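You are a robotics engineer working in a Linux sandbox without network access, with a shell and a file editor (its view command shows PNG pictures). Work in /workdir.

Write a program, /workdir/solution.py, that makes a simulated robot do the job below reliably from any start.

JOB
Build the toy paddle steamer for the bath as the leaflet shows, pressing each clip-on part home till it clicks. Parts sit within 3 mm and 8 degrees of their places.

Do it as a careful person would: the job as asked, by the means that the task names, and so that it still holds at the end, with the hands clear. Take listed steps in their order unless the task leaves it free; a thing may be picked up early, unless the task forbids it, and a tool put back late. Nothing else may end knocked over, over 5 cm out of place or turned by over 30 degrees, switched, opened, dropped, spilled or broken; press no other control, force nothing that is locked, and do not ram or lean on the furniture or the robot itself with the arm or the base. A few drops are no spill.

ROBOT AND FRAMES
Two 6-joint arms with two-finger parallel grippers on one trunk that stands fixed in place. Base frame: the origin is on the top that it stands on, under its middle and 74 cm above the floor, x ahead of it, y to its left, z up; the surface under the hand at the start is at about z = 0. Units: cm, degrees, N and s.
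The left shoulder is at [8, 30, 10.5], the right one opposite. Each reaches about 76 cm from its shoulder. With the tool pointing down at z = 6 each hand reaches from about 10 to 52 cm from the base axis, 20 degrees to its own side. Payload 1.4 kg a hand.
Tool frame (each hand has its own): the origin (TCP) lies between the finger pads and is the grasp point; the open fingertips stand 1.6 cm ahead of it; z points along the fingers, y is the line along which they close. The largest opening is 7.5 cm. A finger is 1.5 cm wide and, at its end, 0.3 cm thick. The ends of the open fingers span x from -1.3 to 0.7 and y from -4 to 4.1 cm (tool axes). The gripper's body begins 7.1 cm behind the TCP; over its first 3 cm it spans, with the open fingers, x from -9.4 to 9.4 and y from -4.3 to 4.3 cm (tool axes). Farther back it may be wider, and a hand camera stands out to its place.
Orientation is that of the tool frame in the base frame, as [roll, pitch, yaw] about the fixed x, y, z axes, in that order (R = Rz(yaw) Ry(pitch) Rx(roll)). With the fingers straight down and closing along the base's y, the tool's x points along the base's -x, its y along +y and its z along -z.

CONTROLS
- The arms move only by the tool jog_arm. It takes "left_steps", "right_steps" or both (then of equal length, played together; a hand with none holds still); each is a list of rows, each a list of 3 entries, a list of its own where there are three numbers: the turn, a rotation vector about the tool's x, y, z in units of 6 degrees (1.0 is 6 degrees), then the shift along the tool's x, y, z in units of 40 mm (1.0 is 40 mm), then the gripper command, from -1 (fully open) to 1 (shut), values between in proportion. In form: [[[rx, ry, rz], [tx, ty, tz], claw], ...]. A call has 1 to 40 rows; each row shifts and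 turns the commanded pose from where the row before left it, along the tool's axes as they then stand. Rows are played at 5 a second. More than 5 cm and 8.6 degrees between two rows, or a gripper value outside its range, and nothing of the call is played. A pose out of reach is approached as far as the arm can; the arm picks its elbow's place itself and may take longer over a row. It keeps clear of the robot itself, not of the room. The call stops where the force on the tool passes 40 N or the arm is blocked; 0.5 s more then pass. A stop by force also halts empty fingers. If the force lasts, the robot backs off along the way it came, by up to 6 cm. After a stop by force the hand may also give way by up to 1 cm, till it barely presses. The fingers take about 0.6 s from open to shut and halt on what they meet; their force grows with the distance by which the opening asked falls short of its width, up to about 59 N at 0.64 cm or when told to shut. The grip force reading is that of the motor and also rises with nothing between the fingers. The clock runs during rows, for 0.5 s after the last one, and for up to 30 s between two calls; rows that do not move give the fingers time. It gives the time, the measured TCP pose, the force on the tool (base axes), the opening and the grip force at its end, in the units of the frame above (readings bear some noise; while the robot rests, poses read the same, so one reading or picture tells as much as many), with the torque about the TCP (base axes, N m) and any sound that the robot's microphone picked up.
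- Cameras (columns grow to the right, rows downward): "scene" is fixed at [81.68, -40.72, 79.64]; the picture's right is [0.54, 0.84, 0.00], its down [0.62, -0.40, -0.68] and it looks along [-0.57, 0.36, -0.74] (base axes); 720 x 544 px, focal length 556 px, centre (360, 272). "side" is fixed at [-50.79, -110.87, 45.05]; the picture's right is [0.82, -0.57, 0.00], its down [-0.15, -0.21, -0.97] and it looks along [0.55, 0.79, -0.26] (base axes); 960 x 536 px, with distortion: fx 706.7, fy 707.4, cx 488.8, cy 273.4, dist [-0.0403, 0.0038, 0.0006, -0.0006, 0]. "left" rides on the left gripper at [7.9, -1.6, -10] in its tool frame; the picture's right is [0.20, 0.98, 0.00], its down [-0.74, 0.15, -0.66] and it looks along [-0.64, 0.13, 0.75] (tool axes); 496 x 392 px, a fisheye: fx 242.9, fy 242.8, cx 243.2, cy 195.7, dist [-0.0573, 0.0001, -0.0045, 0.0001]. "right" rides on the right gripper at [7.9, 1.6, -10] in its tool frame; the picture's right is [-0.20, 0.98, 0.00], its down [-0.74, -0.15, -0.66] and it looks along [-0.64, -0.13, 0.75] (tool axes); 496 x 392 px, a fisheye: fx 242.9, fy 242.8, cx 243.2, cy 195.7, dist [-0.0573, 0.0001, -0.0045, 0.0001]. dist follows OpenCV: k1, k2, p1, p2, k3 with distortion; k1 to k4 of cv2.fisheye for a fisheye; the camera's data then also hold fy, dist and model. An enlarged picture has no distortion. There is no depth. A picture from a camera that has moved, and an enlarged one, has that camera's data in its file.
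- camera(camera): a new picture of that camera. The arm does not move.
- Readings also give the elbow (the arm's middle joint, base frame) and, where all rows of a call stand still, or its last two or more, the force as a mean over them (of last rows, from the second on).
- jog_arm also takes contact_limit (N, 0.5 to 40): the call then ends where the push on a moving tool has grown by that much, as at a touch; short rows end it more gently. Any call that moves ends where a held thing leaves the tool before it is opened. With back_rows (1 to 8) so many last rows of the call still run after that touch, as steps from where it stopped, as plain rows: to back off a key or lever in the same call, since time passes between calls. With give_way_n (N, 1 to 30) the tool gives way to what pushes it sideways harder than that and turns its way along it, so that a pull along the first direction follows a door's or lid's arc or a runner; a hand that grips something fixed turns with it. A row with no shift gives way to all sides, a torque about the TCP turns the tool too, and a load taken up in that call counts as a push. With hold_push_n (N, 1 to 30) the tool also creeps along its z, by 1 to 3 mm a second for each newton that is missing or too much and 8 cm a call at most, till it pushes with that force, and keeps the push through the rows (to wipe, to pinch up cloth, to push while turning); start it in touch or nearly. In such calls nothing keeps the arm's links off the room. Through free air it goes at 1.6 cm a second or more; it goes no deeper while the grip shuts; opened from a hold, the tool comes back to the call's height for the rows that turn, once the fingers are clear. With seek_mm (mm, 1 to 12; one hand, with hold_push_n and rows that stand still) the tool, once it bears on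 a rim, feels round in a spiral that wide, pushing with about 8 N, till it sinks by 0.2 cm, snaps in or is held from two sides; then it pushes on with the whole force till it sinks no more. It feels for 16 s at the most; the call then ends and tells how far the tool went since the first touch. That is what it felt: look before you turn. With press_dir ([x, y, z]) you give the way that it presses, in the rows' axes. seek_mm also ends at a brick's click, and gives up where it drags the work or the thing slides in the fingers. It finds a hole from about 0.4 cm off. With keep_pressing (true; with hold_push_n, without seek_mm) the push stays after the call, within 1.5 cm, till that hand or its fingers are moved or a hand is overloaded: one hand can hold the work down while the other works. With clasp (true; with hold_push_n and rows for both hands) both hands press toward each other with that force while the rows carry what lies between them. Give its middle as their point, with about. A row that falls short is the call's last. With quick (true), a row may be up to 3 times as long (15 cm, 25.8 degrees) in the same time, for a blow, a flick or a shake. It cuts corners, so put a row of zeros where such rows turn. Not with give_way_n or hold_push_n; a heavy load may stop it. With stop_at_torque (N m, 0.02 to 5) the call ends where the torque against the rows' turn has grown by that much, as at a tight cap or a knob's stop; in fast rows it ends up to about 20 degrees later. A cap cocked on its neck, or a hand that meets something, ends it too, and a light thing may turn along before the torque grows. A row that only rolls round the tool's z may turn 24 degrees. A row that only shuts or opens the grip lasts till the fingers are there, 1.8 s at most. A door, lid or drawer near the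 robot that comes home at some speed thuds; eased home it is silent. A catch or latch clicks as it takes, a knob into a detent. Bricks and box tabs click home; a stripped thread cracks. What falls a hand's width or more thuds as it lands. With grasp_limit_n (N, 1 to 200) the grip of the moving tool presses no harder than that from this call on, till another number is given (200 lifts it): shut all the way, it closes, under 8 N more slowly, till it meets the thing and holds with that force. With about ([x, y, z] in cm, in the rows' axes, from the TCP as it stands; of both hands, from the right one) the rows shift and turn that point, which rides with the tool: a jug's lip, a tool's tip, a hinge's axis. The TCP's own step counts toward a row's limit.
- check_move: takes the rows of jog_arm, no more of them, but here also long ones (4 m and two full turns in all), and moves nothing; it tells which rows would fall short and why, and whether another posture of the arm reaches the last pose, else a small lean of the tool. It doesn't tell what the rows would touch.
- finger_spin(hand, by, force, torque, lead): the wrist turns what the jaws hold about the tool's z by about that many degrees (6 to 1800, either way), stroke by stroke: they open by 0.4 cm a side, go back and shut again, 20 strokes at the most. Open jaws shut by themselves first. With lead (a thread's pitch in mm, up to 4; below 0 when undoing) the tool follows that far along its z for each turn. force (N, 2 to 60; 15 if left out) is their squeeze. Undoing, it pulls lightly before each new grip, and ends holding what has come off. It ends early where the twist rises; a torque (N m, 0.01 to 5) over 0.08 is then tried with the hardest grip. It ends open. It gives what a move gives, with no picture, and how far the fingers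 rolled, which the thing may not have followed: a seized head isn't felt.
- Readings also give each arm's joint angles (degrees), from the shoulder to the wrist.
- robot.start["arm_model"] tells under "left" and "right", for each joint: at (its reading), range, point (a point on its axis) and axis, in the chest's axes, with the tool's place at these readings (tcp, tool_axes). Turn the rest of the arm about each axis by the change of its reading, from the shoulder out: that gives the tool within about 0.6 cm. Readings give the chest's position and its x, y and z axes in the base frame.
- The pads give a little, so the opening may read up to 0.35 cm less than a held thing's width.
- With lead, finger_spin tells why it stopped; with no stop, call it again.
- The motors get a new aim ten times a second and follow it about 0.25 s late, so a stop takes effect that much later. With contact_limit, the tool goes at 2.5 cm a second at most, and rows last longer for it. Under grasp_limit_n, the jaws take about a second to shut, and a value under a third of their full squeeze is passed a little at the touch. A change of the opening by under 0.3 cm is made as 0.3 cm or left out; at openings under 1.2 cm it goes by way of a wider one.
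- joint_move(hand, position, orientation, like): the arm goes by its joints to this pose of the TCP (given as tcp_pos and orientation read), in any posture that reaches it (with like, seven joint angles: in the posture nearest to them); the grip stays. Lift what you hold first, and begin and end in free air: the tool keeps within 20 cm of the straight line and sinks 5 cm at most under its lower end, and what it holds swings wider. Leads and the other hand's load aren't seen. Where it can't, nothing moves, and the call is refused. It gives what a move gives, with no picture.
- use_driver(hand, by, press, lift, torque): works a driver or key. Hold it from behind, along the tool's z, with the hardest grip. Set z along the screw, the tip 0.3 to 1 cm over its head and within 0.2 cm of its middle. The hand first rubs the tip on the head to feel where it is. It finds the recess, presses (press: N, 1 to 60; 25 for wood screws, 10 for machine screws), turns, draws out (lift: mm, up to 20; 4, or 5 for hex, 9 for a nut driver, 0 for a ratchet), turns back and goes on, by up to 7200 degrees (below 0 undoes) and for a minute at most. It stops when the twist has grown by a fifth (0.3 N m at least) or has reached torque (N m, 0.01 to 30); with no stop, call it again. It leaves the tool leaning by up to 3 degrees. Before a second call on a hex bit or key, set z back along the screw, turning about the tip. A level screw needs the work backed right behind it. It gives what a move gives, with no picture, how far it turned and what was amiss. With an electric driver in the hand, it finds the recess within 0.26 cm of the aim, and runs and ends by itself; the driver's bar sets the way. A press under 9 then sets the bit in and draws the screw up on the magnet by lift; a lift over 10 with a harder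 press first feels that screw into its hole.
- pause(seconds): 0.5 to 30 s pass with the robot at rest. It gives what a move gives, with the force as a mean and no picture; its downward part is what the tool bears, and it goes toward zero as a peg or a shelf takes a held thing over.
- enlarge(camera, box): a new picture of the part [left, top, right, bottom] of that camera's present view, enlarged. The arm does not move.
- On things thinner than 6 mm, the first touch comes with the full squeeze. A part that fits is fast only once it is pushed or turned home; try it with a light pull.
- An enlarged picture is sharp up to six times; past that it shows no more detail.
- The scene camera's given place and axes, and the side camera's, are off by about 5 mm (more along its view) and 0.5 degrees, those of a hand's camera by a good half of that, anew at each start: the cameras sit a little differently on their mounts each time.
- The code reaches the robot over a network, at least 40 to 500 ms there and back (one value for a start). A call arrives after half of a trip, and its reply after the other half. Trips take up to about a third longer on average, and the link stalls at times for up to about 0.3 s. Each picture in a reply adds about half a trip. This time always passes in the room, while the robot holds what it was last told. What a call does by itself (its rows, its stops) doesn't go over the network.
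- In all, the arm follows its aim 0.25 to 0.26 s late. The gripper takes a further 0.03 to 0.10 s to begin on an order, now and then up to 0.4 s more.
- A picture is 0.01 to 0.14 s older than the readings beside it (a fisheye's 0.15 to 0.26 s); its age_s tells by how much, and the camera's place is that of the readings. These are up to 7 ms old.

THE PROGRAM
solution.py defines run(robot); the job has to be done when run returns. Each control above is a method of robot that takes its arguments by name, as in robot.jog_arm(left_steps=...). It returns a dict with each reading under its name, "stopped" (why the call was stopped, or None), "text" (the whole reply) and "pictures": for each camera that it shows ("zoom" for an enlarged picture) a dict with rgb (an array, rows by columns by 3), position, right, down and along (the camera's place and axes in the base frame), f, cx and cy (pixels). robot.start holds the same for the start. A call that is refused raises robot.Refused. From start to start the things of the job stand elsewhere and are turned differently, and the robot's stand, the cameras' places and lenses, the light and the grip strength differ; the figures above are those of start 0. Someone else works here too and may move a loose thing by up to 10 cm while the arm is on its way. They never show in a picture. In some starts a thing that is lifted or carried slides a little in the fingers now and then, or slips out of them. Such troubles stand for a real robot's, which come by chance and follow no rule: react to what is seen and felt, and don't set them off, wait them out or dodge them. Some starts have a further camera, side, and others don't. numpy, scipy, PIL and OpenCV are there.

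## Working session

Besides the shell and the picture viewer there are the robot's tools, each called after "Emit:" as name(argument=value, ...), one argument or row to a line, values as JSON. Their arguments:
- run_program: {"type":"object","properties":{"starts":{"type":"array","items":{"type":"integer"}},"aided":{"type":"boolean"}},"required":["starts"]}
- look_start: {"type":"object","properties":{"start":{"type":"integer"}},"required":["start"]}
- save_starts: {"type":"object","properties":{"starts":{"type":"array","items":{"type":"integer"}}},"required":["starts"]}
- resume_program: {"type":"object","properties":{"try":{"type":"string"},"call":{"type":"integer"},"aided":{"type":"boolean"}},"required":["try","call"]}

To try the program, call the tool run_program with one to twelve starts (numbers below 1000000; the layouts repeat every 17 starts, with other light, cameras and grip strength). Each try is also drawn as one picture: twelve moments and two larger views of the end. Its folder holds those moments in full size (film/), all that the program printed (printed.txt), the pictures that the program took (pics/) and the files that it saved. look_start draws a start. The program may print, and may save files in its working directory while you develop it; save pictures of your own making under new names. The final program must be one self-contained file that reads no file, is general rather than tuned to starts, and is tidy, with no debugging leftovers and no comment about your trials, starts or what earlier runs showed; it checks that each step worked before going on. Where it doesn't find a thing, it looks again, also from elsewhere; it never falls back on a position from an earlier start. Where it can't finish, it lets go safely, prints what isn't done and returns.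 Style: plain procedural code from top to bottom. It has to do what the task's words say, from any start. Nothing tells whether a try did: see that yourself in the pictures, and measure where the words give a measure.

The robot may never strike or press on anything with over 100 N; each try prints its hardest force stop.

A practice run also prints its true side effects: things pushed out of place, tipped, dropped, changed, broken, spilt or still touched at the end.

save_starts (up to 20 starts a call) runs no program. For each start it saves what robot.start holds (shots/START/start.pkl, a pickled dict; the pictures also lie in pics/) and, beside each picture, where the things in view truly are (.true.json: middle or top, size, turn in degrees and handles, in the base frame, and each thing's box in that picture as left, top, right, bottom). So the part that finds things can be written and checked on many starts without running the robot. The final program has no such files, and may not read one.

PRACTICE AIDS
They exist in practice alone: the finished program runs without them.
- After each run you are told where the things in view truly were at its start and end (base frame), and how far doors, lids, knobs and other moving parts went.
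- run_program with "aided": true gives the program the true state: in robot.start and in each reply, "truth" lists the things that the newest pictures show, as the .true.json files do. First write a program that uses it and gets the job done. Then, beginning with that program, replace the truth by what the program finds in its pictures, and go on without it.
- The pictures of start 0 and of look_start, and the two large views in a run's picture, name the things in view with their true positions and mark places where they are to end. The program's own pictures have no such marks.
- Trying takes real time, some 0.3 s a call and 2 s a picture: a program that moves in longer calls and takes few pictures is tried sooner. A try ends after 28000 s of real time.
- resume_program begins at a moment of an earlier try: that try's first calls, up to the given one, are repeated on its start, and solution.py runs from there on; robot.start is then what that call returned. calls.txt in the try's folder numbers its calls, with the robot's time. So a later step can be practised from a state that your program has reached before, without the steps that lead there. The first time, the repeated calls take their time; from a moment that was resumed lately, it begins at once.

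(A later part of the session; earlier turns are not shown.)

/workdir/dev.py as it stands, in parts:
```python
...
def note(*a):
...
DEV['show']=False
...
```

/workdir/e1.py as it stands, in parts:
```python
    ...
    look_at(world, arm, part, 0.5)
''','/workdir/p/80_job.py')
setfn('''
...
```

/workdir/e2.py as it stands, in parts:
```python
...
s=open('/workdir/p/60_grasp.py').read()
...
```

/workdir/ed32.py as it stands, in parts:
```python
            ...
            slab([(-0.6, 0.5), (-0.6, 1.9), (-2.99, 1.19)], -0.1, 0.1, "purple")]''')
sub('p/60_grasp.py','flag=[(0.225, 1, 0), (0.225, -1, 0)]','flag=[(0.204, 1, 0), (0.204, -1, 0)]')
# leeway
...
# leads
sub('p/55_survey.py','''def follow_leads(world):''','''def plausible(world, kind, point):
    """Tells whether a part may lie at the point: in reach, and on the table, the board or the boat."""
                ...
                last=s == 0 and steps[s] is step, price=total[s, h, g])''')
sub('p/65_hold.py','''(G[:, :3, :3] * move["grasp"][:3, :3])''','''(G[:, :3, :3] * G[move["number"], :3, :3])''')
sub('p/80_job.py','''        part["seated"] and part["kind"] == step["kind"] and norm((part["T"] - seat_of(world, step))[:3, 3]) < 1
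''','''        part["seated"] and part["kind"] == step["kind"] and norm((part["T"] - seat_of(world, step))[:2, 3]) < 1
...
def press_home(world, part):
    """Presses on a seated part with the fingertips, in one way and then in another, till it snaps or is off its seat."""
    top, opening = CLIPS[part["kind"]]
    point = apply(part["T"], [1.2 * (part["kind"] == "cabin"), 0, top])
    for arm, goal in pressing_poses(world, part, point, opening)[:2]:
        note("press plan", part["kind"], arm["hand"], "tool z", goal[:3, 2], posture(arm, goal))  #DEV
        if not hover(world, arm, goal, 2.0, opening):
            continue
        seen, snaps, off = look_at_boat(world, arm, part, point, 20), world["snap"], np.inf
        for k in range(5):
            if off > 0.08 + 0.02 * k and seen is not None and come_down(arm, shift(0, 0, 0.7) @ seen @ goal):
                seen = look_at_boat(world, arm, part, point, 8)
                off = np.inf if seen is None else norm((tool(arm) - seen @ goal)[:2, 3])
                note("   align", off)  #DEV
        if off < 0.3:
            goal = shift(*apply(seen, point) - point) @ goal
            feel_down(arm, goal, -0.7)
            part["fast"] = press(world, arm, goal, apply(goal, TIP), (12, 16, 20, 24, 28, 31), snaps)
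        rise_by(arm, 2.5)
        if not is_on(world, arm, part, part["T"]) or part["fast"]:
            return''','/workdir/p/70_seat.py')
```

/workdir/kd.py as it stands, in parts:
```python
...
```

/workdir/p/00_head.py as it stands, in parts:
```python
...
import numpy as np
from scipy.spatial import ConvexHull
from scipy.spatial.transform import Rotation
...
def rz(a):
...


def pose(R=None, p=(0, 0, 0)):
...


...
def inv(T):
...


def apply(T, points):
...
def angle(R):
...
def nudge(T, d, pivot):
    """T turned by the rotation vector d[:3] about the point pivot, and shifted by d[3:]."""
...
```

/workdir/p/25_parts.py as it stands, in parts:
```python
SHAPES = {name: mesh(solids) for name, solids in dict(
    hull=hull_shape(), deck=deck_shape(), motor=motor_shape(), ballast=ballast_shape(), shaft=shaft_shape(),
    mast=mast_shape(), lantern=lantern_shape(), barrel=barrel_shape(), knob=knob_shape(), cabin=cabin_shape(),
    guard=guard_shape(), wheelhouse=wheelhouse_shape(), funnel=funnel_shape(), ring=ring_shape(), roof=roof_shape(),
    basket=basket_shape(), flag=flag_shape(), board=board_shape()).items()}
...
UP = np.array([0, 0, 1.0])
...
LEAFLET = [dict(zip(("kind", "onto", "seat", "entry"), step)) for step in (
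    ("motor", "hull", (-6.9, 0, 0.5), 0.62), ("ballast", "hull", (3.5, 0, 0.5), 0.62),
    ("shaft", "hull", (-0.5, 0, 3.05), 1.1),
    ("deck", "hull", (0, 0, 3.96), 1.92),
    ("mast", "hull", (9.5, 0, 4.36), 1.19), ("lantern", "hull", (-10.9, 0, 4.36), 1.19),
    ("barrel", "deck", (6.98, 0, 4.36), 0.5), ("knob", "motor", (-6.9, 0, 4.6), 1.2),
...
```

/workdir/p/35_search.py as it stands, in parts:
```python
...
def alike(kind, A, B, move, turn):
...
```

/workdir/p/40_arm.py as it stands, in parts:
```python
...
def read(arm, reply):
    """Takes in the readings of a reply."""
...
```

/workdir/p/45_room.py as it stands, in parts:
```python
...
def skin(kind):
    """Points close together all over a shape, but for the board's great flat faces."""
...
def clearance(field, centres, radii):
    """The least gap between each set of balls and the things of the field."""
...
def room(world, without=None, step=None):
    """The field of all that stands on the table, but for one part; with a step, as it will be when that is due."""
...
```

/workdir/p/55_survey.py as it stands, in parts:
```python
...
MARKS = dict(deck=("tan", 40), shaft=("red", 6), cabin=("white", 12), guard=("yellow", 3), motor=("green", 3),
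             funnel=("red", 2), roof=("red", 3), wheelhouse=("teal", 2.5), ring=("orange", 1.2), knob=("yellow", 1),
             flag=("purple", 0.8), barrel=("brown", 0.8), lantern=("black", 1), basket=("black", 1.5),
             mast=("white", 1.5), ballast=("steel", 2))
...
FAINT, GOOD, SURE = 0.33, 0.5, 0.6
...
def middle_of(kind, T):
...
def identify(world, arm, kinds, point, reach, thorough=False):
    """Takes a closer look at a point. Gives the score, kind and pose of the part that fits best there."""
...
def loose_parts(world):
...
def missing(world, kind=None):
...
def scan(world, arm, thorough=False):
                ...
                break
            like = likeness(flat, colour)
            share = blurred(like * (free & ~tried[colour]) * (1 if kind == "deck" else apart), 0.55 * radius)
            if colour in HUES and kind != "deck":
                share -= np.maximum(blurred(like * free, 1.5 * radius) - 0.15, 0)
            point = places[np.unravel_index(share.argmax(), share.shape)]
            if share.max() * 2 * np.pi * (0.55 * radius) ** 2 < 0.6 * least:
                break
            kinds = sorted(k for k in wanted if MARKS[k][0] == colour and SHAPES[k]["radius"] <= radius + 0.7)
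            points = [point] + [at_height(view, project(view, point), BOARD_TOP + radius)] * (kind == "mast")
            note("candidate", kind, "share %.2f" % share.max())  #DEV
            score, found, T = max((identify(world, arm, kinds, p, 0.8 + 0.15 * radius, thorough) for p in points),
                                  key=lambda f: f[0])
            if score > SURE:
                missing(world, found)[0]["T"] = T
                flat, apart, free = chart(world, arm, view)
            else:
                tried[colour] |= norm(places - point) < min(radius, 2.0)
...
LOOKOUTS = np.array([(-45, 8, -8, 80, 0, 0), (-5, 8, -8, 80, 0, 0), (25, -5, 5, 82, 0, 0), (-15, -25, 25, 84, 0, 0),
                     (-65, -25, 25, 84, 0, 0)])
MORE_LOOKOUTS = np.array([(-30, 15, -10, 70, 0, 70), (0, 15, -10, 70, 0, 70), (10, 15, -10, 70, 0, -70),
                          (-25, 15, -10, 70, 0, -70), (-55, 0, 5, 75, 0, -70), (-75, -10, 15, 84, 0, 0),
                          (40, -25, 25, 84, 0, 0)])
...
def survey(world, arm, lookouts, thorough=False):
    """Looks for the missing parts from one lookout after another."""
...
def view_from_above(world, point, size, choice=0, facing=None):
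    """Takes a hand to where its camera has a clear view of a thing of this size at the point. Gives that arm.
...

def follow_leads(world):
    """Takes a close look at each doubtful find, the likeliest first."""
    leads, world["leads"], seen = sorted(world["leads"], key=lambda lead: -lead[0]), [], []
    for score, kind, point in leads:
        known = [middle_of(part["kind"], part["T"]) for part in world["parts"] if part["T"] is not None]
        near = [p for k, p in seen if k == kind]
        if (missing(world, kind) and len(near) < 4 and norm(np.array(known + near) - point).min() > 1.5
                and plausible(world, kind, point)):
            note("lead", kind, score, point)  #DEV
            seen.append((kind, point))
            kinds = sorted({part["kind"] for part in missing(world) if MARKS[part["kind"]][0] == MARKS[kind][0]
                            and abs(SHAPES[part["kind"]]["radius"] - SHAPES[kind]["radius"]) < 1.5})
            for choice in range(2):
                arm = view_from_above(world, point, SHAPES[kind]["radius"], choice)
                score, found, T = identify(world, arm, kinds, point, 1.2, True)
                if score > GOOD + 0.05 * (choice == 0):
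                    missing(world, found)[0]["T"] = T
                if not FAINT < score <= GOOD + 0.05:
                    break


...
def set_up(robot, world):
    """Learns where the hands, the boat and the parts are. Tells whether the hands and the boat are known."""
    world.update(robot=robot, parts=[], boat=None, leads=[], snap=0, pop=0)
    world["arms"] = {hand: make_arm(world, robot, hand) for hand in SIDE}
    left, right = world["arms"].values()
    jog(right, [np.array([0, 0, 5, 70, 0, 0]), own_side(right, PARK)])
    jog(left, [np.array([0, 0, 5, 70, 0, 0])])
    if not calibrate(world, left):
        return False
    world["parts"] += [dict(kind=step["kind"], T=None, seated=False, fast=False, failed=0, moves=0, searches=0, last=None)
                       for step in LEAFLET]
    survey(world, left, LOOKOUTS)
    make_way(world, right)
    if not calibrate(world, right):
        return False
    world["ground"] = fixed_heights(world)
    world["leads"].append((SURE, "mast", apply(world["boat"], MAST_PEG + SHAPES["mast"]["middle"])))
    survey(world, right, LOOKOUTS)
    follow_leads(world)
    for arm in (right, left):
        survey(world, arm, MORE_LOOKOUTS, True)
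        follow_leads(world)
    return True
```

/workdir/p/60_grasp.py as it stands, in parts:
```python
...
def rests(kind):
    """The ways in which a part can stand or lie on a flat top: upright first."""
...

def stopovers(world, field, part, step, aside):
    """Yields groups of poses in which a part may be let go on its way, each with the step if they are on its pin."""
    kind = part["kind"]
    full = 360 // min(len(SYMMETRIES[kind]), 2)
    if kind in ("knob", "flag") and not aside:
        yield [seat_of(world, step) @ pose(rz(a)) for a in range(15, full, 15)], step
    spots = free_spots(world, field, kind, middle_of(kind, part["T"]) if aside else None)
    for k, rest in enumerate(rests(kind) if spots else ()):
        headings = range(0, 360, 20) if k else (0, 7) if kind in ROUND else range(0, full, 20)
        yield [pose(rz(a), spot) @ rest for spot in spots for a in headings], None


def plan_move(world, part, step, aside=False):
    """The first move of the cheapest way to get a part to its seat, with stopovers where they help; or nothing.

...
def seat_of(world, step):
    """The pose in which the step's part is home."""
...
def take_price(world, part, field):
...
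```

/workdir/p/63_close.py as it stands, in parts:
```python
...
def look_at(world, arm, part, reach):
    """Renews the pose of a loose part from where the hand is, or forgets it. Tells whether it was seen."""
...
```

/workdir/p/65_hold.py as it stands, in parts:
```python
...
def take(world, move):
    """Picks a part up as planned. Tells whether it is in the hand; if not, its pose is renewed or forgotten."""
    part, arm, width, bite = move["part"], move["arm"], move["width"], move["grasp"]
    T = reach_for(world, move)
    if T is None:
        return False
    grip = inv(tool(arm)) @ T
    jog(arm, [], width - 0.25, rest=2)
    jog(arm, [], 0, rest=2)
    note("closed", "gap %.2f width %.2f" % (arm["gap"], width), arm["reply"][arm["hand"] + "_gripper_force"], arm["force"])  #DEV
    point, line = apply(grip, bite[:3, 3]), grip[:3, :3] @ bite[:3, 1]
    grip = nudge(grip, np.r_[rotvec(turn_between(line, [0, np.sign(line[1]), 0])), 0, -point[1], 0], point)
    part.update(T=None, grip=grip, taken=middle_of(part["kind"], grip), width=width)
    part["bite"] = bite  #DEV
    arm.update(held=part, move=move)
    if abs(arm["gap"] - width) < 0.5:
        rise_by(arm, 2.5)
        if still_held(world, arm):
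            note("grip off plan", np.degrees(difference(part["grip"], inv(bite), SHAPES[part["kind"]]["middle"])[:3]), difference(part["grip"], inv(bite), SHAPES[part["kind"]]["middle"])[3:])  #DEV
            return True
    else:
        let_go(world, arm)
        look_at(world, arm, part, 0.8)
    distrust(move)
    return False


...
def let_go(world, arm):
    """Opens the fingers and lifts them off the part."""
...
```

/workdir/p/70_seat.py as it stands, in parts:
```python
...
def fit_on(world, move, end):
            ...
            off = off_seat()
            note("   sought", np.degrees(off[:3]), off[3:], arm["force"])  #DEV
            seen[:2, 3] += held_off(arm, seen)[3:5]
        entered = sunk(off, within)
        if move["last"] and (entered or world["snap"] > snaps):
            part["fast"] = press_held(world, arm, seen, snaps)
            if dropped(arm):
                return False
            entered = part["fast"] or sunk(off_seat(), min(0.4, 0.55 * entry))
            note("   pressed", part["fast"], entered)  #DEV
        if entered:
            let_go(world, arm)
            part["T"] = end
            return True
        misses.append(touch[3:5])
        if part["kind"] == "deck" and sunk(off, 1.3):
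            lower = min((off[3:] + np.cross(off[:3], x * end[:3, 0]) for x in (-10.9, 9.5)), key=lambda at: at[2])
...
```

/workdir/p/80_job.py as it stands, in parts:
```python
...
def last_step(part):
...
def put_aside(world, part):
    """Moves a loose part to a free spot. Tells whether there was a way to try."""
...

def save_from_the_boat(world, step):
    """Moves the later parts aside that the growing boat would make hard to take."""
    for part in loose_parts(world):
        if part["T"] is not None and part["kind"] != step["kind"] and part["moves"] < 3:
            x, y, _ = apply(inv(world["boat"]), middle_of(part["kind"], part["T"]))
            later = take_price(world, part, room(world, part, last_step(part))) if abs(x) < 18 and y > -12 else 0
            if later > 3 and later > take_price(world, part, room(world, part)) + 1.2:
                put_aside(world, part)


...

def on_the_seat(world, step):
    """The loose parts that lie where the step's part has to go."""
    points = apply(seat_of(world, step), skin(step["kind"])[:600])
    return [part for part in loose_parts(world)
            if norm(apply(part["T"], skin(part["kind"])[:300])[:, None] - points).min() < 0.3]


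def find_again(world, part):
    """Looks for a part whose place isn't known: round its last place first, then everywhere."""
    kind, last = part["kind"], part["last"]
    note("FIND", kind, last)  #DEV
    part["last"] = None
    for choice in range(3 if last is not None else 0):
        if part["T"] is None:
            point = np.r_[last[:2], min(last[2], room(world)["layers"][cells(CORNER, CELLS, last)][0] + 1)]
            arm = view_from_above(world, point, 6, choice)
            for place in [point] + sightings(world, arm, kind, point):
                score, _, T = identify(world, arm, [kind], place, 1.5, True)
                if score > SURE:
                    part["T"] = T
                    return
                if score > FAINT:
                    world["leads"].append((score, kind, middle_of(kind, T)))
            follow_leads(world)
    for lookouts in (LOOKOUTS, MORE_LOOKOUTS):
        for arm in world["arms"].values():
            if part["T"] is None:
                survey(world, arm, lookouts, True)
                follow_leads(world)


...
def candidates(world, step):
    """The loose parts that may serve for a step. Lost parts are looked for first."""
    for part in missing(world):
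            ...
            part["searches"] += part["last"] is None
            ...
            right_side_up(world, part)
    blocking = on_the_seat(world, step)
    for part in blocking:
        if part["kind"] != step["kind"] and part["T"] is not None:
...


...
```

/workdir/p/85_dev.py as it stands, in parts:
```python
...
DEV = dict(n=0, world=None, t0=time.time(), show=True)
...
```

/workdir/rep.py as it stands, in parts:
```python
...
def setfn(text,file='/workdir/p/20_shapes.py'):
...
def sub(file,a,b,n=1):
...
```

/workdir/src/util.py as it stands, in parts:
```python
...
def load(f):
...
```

```bash
cd /workdir && cat > /tmp/a.py <<'E'
import sys; sys.path.insert(0,'/workdir')
from kd import *
for r,kind in (('301','flag'),('160','flag'),('142','flag'),('123','knob'),('234','knob')):
    print(r,kind,[np.round(x[2],2) for x in rests(kind)][1:])
    for f in sorted(glob.glob(f'runs/034_start{r}/k/*_at_{kind}.pkl')):
        d=pickle.load(open(f,'rb'))
        if d['reach']==0.8:
            T=d['expected']; print('  ',d['call'],T[2,:3],'low %.2f'%(apply(T,SHAPES[kind]['V'])[:,2].min()-0.9),T[:2,3],'head %.0f'%np.degrees(np.arctan2(T[1,2],T[0,2])))
E
python /tmp/a.py
```

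```text
301 flag [array([ 0.2 ,  0.98, -0.  ,  0.7 ]), array([ 0.2 , -0.98, -0.  ,  0.7 ])]
   1699 [0.2  0.98 0.  ] low -0.00 [34.43 25.85] head 2
   1728 [ 0.2   0.98 -0.  ] low -0.06 [30.01  4.88] head 178
   1756 [ 0.2   0.98 -0.  ] low -0.03 [30.01  5.08] head 178
   1786 [0.2  0.98 0.  ] low -0.07 [29.53  5.87] head -122
   1814 [ 0.2   0.98 -0.  ] low -0.08 [33.28 24.87] head 168
   1844 [ 0.2   0.98 -0.  ] low -0.05 [30.24  4.99] head 178
   1875 [ 0.2   0.98 -0.  ] low -0.03 [30.11  4.97] head 178
   1948 [-0.  0.  1.] low 12.84 [42.31 -9.4 ] head 170
160 flag [array([ 0.2 ,  0.98, -0.  ,  0.7 ]), array([ 0.2 , -0.98, -0.  ,  0.7 ])]
   212 [ 0.2   0.98 -0.  ] low -0.00 [34.84 20.65] head -94
   1040 [ 0.2   0.98 -0.  ] low -0.00 [34.88 20.65] head -94
   1069 [ 0.2   0.98 -0.  ] low -0.04 [27.37  4.  ] head -102
   1099 [0.2  0.98 0.  ] low -0.04 [ 36.81 -18.92] head -121
   1129 [0.2  0.98 0.  ] low -0.08 [ 36.73 -18.93] head -121
   1159 [0.2  0.98 0.  ] low -0.06 [ 36.39 -18.64] head -122
   1189 [0.2  0.98 0.  ] low -0.06 [ 36.58 -18.96] head -122
   1219 [0.2  0.98 0.  ] low -0.03 [ 36.5  -18.72] head -122
   1251 [ 0. -0.  1.] low 12.35 [ 43.06 -10.03] head -79
142 flag [array([ 0.2 ,  0.98, -0.  ,  0.7 ]), array([ 0.2 , -0.98, -0.  ,  0.7 ])]
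   259 [ 0.2   0.98 -0.  ] low -0.00 [42.13  4.9 ] head 100
   975 [ 0.2   0.98 -0.  ] low 0.03 [42.22  4.9 ] head 100
   981 [ 0.2   0.98 -0.  ] low 0.05 [42.15  4.9 ] head 99
   988 [0.2  0.98 0.  ] low 0.02 [42.3   5.06] head 100
   1017 [0.2  0.98 0.  ] low -0.05 [32.04  7.02] head 178
   1046 [ 0.2   0.98 -0.  ] low -0.04 [32.19  7.42] head -162
   1075 [ 0.2   0.98 -0.  ] low -0.05 [32.17  7.44] head -162
   1104 [ 0.2   0.98 -0.  ] low -0.04 [32.08  7.35] head -162
   1134 [ 0.2   0.98 -0.  ] low -0.03 [32.1   7.48] head -162
   1173 [-0.  0.  1.] low 12.80 [ 44.66 -18.34] head 165
123 knob [array([ 0.  ,  0.98, -0.22,  0.89])]
   425 [ 0.    0.97 -0.22] low -0.00 [38.41 25.19] head 114
   455 [ 0.06  0.97 -0.22] low -0.12 [29.5   4.68] head 169
   486 [ 0.05  0.97 -0.22] low -0.12 [29.53  4.53] head 168
   515 [ 0.06  0.97 -0.22] low -0.12 [29.35  4.77] head 171
   546 [ 0.    0.98 -0.22] low -0.06 [29.59  4.8 ] head 173
234 knob [array([ 0.  ,  0.98, -0.22,  0.89])]
   103 [ 0.43 -0.9  -0.01] low -0.91 [43.79 24.15] head 5
   454 [ 0.42 -0.91 -0.01] low -0.92 [43.76 24.03] head 5
   484 [-0.    0.98 -0.22] low -0.06 [28.74 12.7 ] head 70
```

```bash
cd /workdir && python tst.py 034 | grep -v "barrel\|^ring\|basket\|roof" | cut -c1-420; python sm.py 034 | grep -v "flag\|knob" | cut -c1-150
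```

```text
motor -0.09o -0.05o -0.03o -0.03o -0.02o -0.02o -0.01o -0.01o -0.00o 0.02o 0.06o 0.10o 0.67M 0.69M
ballast -0.13o -0.05o -0.02o 0.00o -0.00o 0.02o 0.17o 0.42o 0.45so 0.45x 0.49so 0.49so 0.50M 0.50M 0.50M 0.50M 0.54so 0.67M
shaft -0.01o 0.02o 0.03o 0.03o 0.05o 0.05x 0.05o 0.06o 0.06o 0.06o 0.10o 0.10o 0.10o
deck 0.17o 0.64x 0.67x 1.66so 1.66so 1.67so 1.69so 1.69sM 1.71sM 1.73so 1.75so 1.75so 1.76so 1.83so 1.84so 1.92sM 2.74M 2.76M 2.76M 2.78M 2.78M 2.78M 2.79M 2.85M
mast 0.11+ 0.14+ 0.14+ 0.16+ 0.18+ 0.23+ 0.23+ 0.24+ 0.24+ 0.25+ 0.31+
lantern 0.27+ 0.27+ 0.28+ 0.29+ 0.29+ 0.30+ 0.31+ 0.31+ 0.32+ 0.35+ 1.13M 1.20M 1.23M 1.37s+ 1.42M
knob 0.04+ 0.11+ 0.20+ 0.20+ 0.23+ 0.27+ 0.27+ 0.28+ 0.29+ 0.44? 0.64? 1.23s+ 1.29M 1.29M 1.29M 1.31s+ 1.32sM 1.32sM
cabin 0.07+ 0.09+ 0.09+ 0.09+ 0.11+ 0.11+ 0.13+ 0.13+ 0.14+ 0.16+ 0.22+
guard 0.05+ 0.07+ 0.12+ 0.13+ 0.15+ 0.17+ 0.17+ 0.18+ 0.19+ 0.19+ 0.20+ 0.20+ 0.20+ 0.20+ 0.20+ 0.21+ 0.21+ 0.22+ 0.22+ 0.23+ 0.24+ 0.39+ 0.63M 1.25M 1.83M
wheelhouse 0.11+ 0.12+ 0.12+ 0.12+ 0.14+ 0.14+ 0.15+ 0.16+ 0.16+ 0.17+ 0.18+
funnel 0.12+ 0.16+ 0.18+ 0.20+ 0.21+ 0.24+ 0.29+ 0.30+ 0.32+ 0.32+ 0.33+ 0.34+ 0.34+ 0.35+ 0.35+ 0.36+ 0.38+ 0.40+ 0.43+ 0.44+ 0.47+ 0.97M 0.98s+ 1.06M 1.07M 1.10M 1.10M 1.11M 1.23M
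flag 0.22+ 0.23+ 0.24+ 0.26+ 0.28+ 0.29+ 0.29+ 0.29+ 0.30+ 0.32+ 0.34+ 0.41? 0.45? 0.47? 0.47? 0.49? 0.50? 0.58? 1.12M 1.17M 1.17M 1.21M 1.32M
== 034_start103
   145 ballast: P5s LOST-ball P5 g m S on? OK
   297 deck: P4 g S on? OK
   401 lantern: P7s g P4 g SNAP on? OK
   667 guard: P7s P7s g P7s P3 g SNAP on? OK
   770 guard: P6s g P2 g SNAP on? OK
   917 funnel: P10 P3 g m SNAP on? OK
   1193 basket: P5s g P3 g on? OK
   1426 look_over: on? on? on?
== 034_start123
   207 ballast: P4 g m S on? OK
   374 deck: P3 g S m S on? OK
   1089 guard: P7s P7s g P3 P7s g SNAP on? OK
   1232 guard: P6s P6s P7s g P2 g SNAP on? OK
   1552 funnel: P7s g P4 g SNAP on? OK
   1673 ring: P5 P5 g on? on? OK
   1870 basket: P5s g P3 g on? OK
   2245 look_over: on? on? on?
== 034_start142
   172 ballast: P5s P5s P5s g P3 g m on? OK
   356 shaft: P3 g m on? OK
   435 deck: P4 g S on? on? OK
   1076 funnel: P6s g P4 g SNAP on? OK
   1817 look_over: on? on? on?
== 034_start160
   155 motor: P2 g m on? OK
   374 deck: P4 g S on? OK
   525 lantern: P4 g m SNAP on? OK
   612 barrel: P3 g on? on? OK
   921 guard: P3 P8 g m SNAP on? OK
   1023 guard: P8 g SLIP cut DROP LOST-guar P2 g SNAP on? OK
   1201 funnel: P8 P4 g m SNAP on? OK
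   1291 funnel: P5s g P3 g SNAP on? OK
   2167 look_over: on? on? on?
== 034_start179
   263 deck: P4 g S on? OK
   375 lantern: P7s g P4 g SNAP on? OK
   703 guard: P6 P9 LOST-guar P8s P9 P8 P9 G! P10 P9 g SNAP on? OK
   833 guard: P9 g m PB P6s g P2 g SNAP on? OK
   1073 funnel: P6s P6s g P3 P6s g m SNAP on? OK
   1538 look_over: on? on? on?
== 034_start197
   145 motor: P4 BLK P4 g on? OK
   221 ballast: NP LOST-ball NP NP P6s P5s g P3 P3 g on? OK
   586 shaft: P2 g on? on? OK
   637 deck: P3 g S on? OK
   745 lantern: P7s g P4 g SNAP on? OK
   856 barrel: P4s g P2 g on? OK
   1332 funnel: P7s g P4 g SNAP on? OK
   1803 look_over: on? on? on?
== 034_start215
   226 ballast: P7s LOST-ball P8s g P7s P7s P7s P5 g on? OK
   491 deck: P3 g STOP@525 PB P4 g PB P5 g m m PB P5 g m m m m m m PB P6 g PB P6 g m m S CRASH
== 034_start234
   181 ballast: P7s g P3 g on? OK
   359 deck: P3 g S m S m S on? OK
   909 guard: P9s g P6s g P2 g SNAP on? OK
   1112 funnel: P4 P4 g m SNAP on? OK
   1175 funnel: P4 g m S SNAP on? OK
   1324 ring: P4 BLK P5 g on? OK
   1447 basket: P5s g P3 g on? OK
   1779 look_over: on? on? on?
== 034_start252
   177 ballast: P5 g m S on? OK
   420 lantern: P9s g P4 g SNAP on? OK
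   834 guard: P3 P7s g m SNAP on? OK
   920 guard: P6s g P2 g SNAP on? OK
   1119 funnel: P6s g P4 g m SNAP on? OK
   1236 ring: P7 P5 SLIP g on? OK
   1354 roof: P2 g m S m S m PB P3 g m SNAP on? OK
   1563 basket: P5s g P2 g on? OK
   1727 look_over: on? on? on?
== 034_start270
   125 motor: pfunn7s g P2 g on? OK
   327 deck: P4 g S on? OK
   386 mast: P2 LOST-mast P2 g SNAP on? OK
   468 lantern: P7s g P4 g m SNAP on? OK
   580 barrel: P5s g P2 g on? OK
   912 guard: P6s g P2 g SNAP on? OK
   1120 funnel: P6s g P4 g SNAP on? OK
   1233 ring: P5 P6 g on? on? OK
   1356 roof: P4 P6 g m S m PB P7 g SNAP on? OK
   1619 look_over: on? on? on?
== 034_start288
   267 ballast: P5 g m S on? OK
   342 shaft: P3 g PB P2 g on? OK
   485 deck: P3 g S on? OK
   607 lantern: P6 P7s g P4 g m SNAP on? OK
   969 guard: P10s P7s g P10s P3 g SNAP on? OK
   1088 guard: P9s g P6s g P2 g SNAP on? OK
   1838 look_over: on? on? on?
== 034_start301
   321 motor: P3 g m on? OK
   401 ballast: NP P4 g m on? OK
   566 deck: P4 g S on? OK
   702 lantern: NP NP NP NP NP NP FAIL
   1218 barrel: P3 g m S m PB P3 g m m S m PB P3 g on? OK
   1693 cabin: P4s g P2 g SNAP on? OK
   1904 guard: P6s g P2 g SNAP on? OK
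   2099 funnel: P4 P6s g m SNAP on? OK
   2182 funnel: P6s g P3 g SNAP on? OK
   2306 ring: P4 SLIP g on? OK
   2378 ring: NP NP PUSH P5 SLIP g on? OK
   2580 basket: P5s P6s BLK P6s P6s LOST-bask P4 g on? OK
   3277 look_over: on? on? on?
   3302 lantern: P4 g m S SNAP on? OK
```

```bash
cd /workdir && cp -r p p_bak034b 2>/dev/null; cat rep.py; cat x/dev_main.py; cat build.py; sed -n 40,100p p/00_head.py; python - <<'E'
from dev import *
print({k:round(s['radius'],2) for k,s in SHAPES.items()}); print({k:len(skin(k)) for k in SHAPES})
E
```

```text
import re
def setfn(text,file='/workdir/p/20_shapes.py'):
    s=open(file).read()
    for t in re.split(r'\n\n\n(?=def )',text.strip('\n')):
        fn=re.match(r'def (\w+)\(',t).group(1);m=re.search(r'^def '+fn+r'\(',s,re.M)
        if m is None: s=s.rstrip('\n')+'\n\n\n'+t+'\n\n\n';continue
        a=m.start();b=s.find('\n\n\n',a);b=len(s.rstrip('\n')) if b<0 else b
        s=s[:a]+t+s[b:]
    open(file,'w').write(s.rstrip('\n')+'\n\n\n')
def sub(file,a,b,n=1):
    file='/workdir/'+file;s=open(file).read();assert s.count(a)>=1,('missing',a);assert n==0 or s.count(a)==n,(s.count(a),a);open(file,'w').write(s.replace(a,b))
def run(robot):
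    world = {}
    DEV["world"] = world; world["arms"] = {"left": dict(reply=robot.start)}
    if RESUME: world = restore(robot, RESUME[0])
    if not RESUME:
      world["ok"] = set_up(robot, world)
    if not world.get("ok", True):
        print("Not done: the boat was not found, so nothing is built.")
        return
    build(world)
    if not RESUME or RESUME[2] > 18:
      look_over(world)
    if len(due(world)) < 3:
      build(world)
    save(world, "w19.pkl")
    portrait(world)
    for arm in world["arms"].values():
        travel(world, arm, own_side(arm, PARK))
    for step in due(world):
        print(f"Not done: the {step['kind']} is not on the {step['onto']}.")
    for part in world["parts"]:
        if part["seated"] and part["kind"] in CLIPS and not part["fast"]:
            print(f"Not sure: the {part['kind']} is in its place, but did not click.")
import sys,glob,re
# build.py dev [main file] | final
dev=sys.argv[1]=='dev';out=''
files=[f for f in sorted(glob.glob('/workdir/p/[0-8]*.py')) if dev or 'dev' not in f]+[sys.argv[2] if len(sys.argv)>2 else '/workdir/x/dev_main.py' if dev else '/workdir/p/90_run.py']
for f in files:
    s=open(f).read().rstrip('\n')+'\n\n\n'
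    if not dev: s=''.join(l for l in s.splitlines(True) if '#DEV' not in l)
    out+=s
import os
if dev: out+='RESUME = %r\n'%(eval(os.environ.get('RES','None')),)
if dev: out+='''_run = run


def run(robot):
    import traceback
    try:
        _run(Spy(robot))
    except Exception:
        note(traceback.format_exc());print("CRASH", traceback.format_exc().splitlines()[-1])
'''
out=out.rstrip('\n')+'\n';compile(out,'solution.py','exec');open('/workdir/solution.py','w').write(out);print(len(out.splitlines()),'lines')
exec(open('/workdir/lint.py').read())
        T[:3, :3] = R
    T[:3, 3] = p
    return T


def shift(x, y, z):
    return pose(None, (x, y, z))


def inv(T):
    return pose(T[:3, :3].T, -T[:3, :3].T @ T[:3, 3])


def apply(T, points):
    return np.asarray(points, float) @ T[:3, :3].T + T[:3, 3]


def rot(vector):
    return Rotation.from_rotvec(vector).as_matrix()


def rotvec(R):
    return Rotation.from_matrix(R).as_rotvec()


def angle(R):
    return np.degrees(np.arccos(np.clip((np.trace(R[:3, :3]) - 1) / 2, -1, 1)))


def norm(v):
    return np.linalg.norm(v, axis=-1)


def unit(v):
    return np.asarray(v, float) / np.maximum(norm(v), 1e-12)[..., None]


def turn_between(a, b):
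    """The smallest rotation that takes direction a to direction b."""
    axis = np.cross(a, b)
    if norm(axis) < 1e-9:
        return np.eye(3) if np.dot(a, b) > 0 else rot(np.pi * unit(np.cross(a, [0.6, 0.7, 0.4])))
    return rot(unit(axis) * np.arctan2(norm(axis), np.dot(a, b)))


def nudge(T, d, pivot):
    """T turned by the rotation vector d[:3] about the point pivot, and shifted by d[3:]."""
    R = rot(d[:3])
    return pose(R, pivot - R @ pivot + d[3:]) @ T


def difference(T, T0, local):
    """The turn and the shift of the body's point local that lead from T0 to T."""
    return np.r_[rotvec(T[:3, :3] @ T0[:3, :3].T), apply(T, local) - apply(T0, local)]


def close_by(T, T0, cm, degrees):
    """Tells whether two poses lie this near to each other, seen from above."""
    return norm((T - T0)[:2, 3]) < cm and angle(inv(T0) @ T) < degrees


{'hull': np.float64(13.24), 'deck': np.float64(12.97), 'motor': np.float64(3.35), 'ballast': np.float64(2.18), 'shaft': np.float64(6.71), 'mast': np.float64(4.66), 'lantern': np.float64(2.07), 'barrel': np.float64(1.51), 'knob': np.float64(1.82), 'cabin': np.float64(5.62), 'guard': np.float64(4.89), 'wheelhouse': np.float64(2.6), 'funnel': np.float64(2.53), 'ring': np.float64(1.32), 'roof': np.float64(1.95), 'basket': np.float64(1.37), 'flag': np.float64(2.1), 'board': np.float64(41.73)}
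{'hull': 130912, 'deck': 81684, 'motor': 8794, 'ballast': 5432, 'shaft': 45676, 'mast': 5770, 'lantern': 3810, 'barrel': 2858, 'knob': 3482, 'cabin': 35172, 'guard': 13739, 'wheelhouse': 8616, 'funnel': 7784, 'ring': 2576, 'roof': 4962, 'basket': 3920, 'flag': 3190, 'board': 52478}
```

```bash
cd /workdir && cat > /tmp/e.py <<'E'
import sys; sys.path.insert(0,'/workdir')
from rep import *
# look-alikes
sub('p/55_survey.py','''            kinds = sorted(k for k in wanted if MARKS[k][0] == colour and SHAPES[k]["radius"] <= radius + 0.7)
''','''            kinds = sorted(k for k in wanted if MARKS[k][0] == colour and SHAPES[k]["radius"] < radius + 1.5)
''')
sub('p/55_survey.py','''            kinds = sorted({part["kind"] for part in missing(world) if MARKS[part["kind"]][0] == MARKS[kind][0]
                            and abs(SHAPES[part["kind"]]["radius"] - SHAPES[kind]["radius"]) < 1.5})
''','''            kinds = sorted({part["kind"] for part in missing(world) if confusable(part["kind"], kind)})
''')
sub('p/55_survey.py','''def follow_leads(world):''','''def confusable(kind, other):
    """Tells whether two kinds of part have the same colour and about the same size."""
    return MARKS[kind][0] == MARKS[other][0] and abs(SHAPES[kind]["radius"] - SHAPES[other]["radius"]) < 1.5


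def sort_out(world, part):
    """Takes a close look at the parts that a missing one may have been mistaken for."""
    for other in loose_parts(world):
        if part["T"] is None and other["kind"] != part["kind"] and confusable(other["kind"], part["kind"]):
            before, point = other["T"], middle_of(other["kind"], other["T"])
            arm = view_from_above(world, point, SHAPES[part["kind"]]["radius"])
            other["T"] = None
            score, found, T = identify(world, arm, [other["kind"], part["kind"]], point, 1.2, True)
            note("SORT OUT", part["kind"], other["kind"], found, score)  #DEV
            if score > GOOD and found == part["kind"]:
                part["T"] = T
            else:
                other["T"] = before


def follow_leads(world):''')
sub('p/55_survey.py','''    survey(world, right, LOOKOUTS)
    follow_leads(world)
''','''    survey(world, right, LOOKOUTS)
    follow_leads(world)
    for part in missing(world):
        sort_out(world, part)
''')
sub('p/80_job.py','''    for lookouts in (LOOKOUTS, MORE_LOOKOUTS):
        for arm in world["arms"].values():''','''    if last is None:
        sort_out(world, part)
    for lookouts in (LOOKOUTS, MORE_LOOKOUTS):
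        for arm in world["arms"].values():''')
# parts under the boat
setfn('''def lies_under(world, part, steps):
    """Tells whether a loose part lies where the part of one of these steps has to go, or beneath it."""
    points = apply(part["T"], skin(part["kind"])[:6000])[:, :2]
    return any(KDTree(apply(seat_of(world, step), skin(step["kind"])[:6000])[:, :2]).query(points)[0].min() < 0.4
               for step in steps)


def save_from_the_boat(world, step):
    """Moves the later parts aside that the growing boat would cover, or make hard to take."""
    for part in loose_parts(world):
        if part["T"] is not None and part["kind"] != step["kind"] and part["moves"] < 3:
            x, y, _ = apply(inv(world["boat"]), middle_of(part["kind"], part["T"]))
            later = take_price(world, part, room(world, part, last_step(part))) if abs(x) < 18 and y > -12 else 0
            if (later > 3 and later > take_price(world, part, room(world, part)) + 1.2
                    or lies_under(world, part, LEAFLET[:LEAFLET.index(last_step(part))])):
                put_aside(world, part)''','/workdir/p/80_job.py')
s=open('/workdir/p/80_job.py').read()
a=s.index('def on_the_seat'); b=s.index('def find_again'); s=s[:a]+s[b:]
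a=s.index('def lies_under'); fn=s[a:].rstrip('\n')+'\n\n\n'; s=s[:a]
s=s.replace('def save_from_the_boat',fn+'def save_from_the_boat')
s=s.replace('    blocking = on_the_seat(world, step)\n','    blocking = [part for part in loose_parts(world) if lies_under(world, part, [step])]\n')
open('/workdir/p/80_job.py','w').write(s)
sub('p/00_head.py','from scipy.spatial import ConvexHull','from scipy.spatial import ConvexHull, KDTree')
sub('p/60_grasp.py','''def stopovers(world''','''def near_spots(world, part, step):
    """Poses of a part as it lies, shifted and turned a little so that it is clear of all that is there at its step."""
    kind, field = part["kind"], room(world, part, step)
    poses = [nudge(part["T"], np.r_[0, 0, np.radians(turn), length * rz(heading)[:, 0]], middle_of(kind, part["T"]))
             for length in (2, 4) for turn in (0, -15, 15) for heading in range(0, 360, 45)]
    return [T for T in poses if clearance(field, apply(T, skin(kind)[:3000]) + 1.3 * UP, 0) > 0.9][:8]


def stopovers(world''')
sub('p/60_grasp.py','''        yield [pose(rz(a), spot) @ rest for spot in spots for a in headings], None
''','''        yield [pose(rz(a), spot) @ rest for spot in spots for a in headings], None
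    near = near_spots(world, part, step) if aside and not spots else []
    if near:
        yield near, None
''')
# planned pose after setting down
sub('p/65_hold.py','''        let_go(world, arm)
        look_at(world, arm, part, 0.5)
    return True
''','''        let_go(world, arm)
        if look_at(world, arm, part, 0.5) and alike(part["kind"], part["T"], end, 0.4, 6):
            part["T"] = end
    return True
''')
sub('p/70_seat.py','min(0.4, 0.55 * entry)','min(0.4, 0.22 + 0.2 * entry)')
E
python /tmp/e.py; grep -n -A12 "^def alike\|^def nearest_twin" p/*.py | cut -d- -f3- | head -40
cat > /tmp/a.py <<'E'
import sys; sys.path.insert(0,'/workdir')
from dev import *
DEV['verbose']=True
for r in ('215','301'):
    w=pickle.load(open(f'runs/034_start{r}/w00.pkl','rb'))
    p=[p for p in w['parts'] if p['kind']=='deck'][0]
    t=time.time(); print([q['kind'] for q in loose_parts(w) if lies_under(w,q,LEAFLET[:LEAFLET.index(last_step(q))])],time.time()-t)
    print(r, p['T'][:3,3], [np.r_[(T-p['T'])[:2,3],angle(inv(T)@p['T'])] for T in near_spots(w,p,last_step(p))])
    m=plan_move(w,p,last_step(p),True); print(m and m['price'])
E
python /tmp/a.py
```

```text
p/35_search.py:150:def nearest_twin(kind, T, other):
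    """Of the poses that look like T, the one that is turned most like the other."""
    options = T[:3, :3] @ SYMMETRIES[kind]
    if kind in ROUND:
        R = options[np.argmax(options[:, :, 2] @ other[:3, 2])]
        R = turn_between(other[:3, 2], R[:, 2]) @ other[:3, :3]
    else:
        R = options[np.argmax((options * other[:3, :3]).sum((1, 2)))]
    return pose(R, apply(T, SHAPES[kind]["middle"]) - R @ SHAPES[kind]["middle"])


p/35_search.py:161:def alike(kind, A, B, move, turn):
    middle = SHAPES[kind]["middle"]
    return (norm(apply(A, middle) - apply(B, middle)) < move
            and angle(nearest_twin(kind, A, B)[:3, :3] @ B[:3, :3].T) < turn)


def colour_match(view, shape, T, others):
    """The share of the part's pixels that have its colour, less a little for that colour just outside it."""
    def share(uv, colour):
        inside = in_picture(view, uv, 0)
        if inside.sum() < 4:
            return 0.0
        seen, colour = sample(view["image"], uv[inside][None]), colour[inside]
['deck', 'funnel'] 0.8705024719238281
215 [24.37 -8.38  1.25] [array([-2.,  0.,  0.]), array([-1.44,  1.37, 15.  ]), array([-1.99,  0.04, 15.  ]), array([-1.4 , -1.37, 15.  ]), array([-4.,  0.,  0.]), array([-4.02, -0.04, 15.  ]), array([-3.99,  0.04, 15.  ]), array([-2.82, -2.78, 15.  ])]
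plan deck take 1.31 (best 1.31) put 1.27 total 6.53 (seat best 2.13) h 1 g 144 3.93 end 7 9 [20.39 -8.34  1.25] 0.9967139064217726
6.527747
['deck'] 0.9141740798950195
301 [24.48  6.29  1.27] [array([0., 2., 0.]), array([-1.41,  1.41,  0.  ]), array([-2.,  0.,  0.]), array([-1.4 ,  1.43, 15.  ]), array([-1.98,  0.02, 15.  ]), array([-1.4, -1.4, 15. ]), array([-0.01,  1.98, 15.  ]), array([-1.43,  1.39, 15.  ])]
plan deck take 1.28 (best 1.28) put 1.27 total 7.12 (seat best 2.63) h 0 g 50 3.93 end 5 9 [22.5   6.3   1.27] 0.994740410902905
7.118971
```

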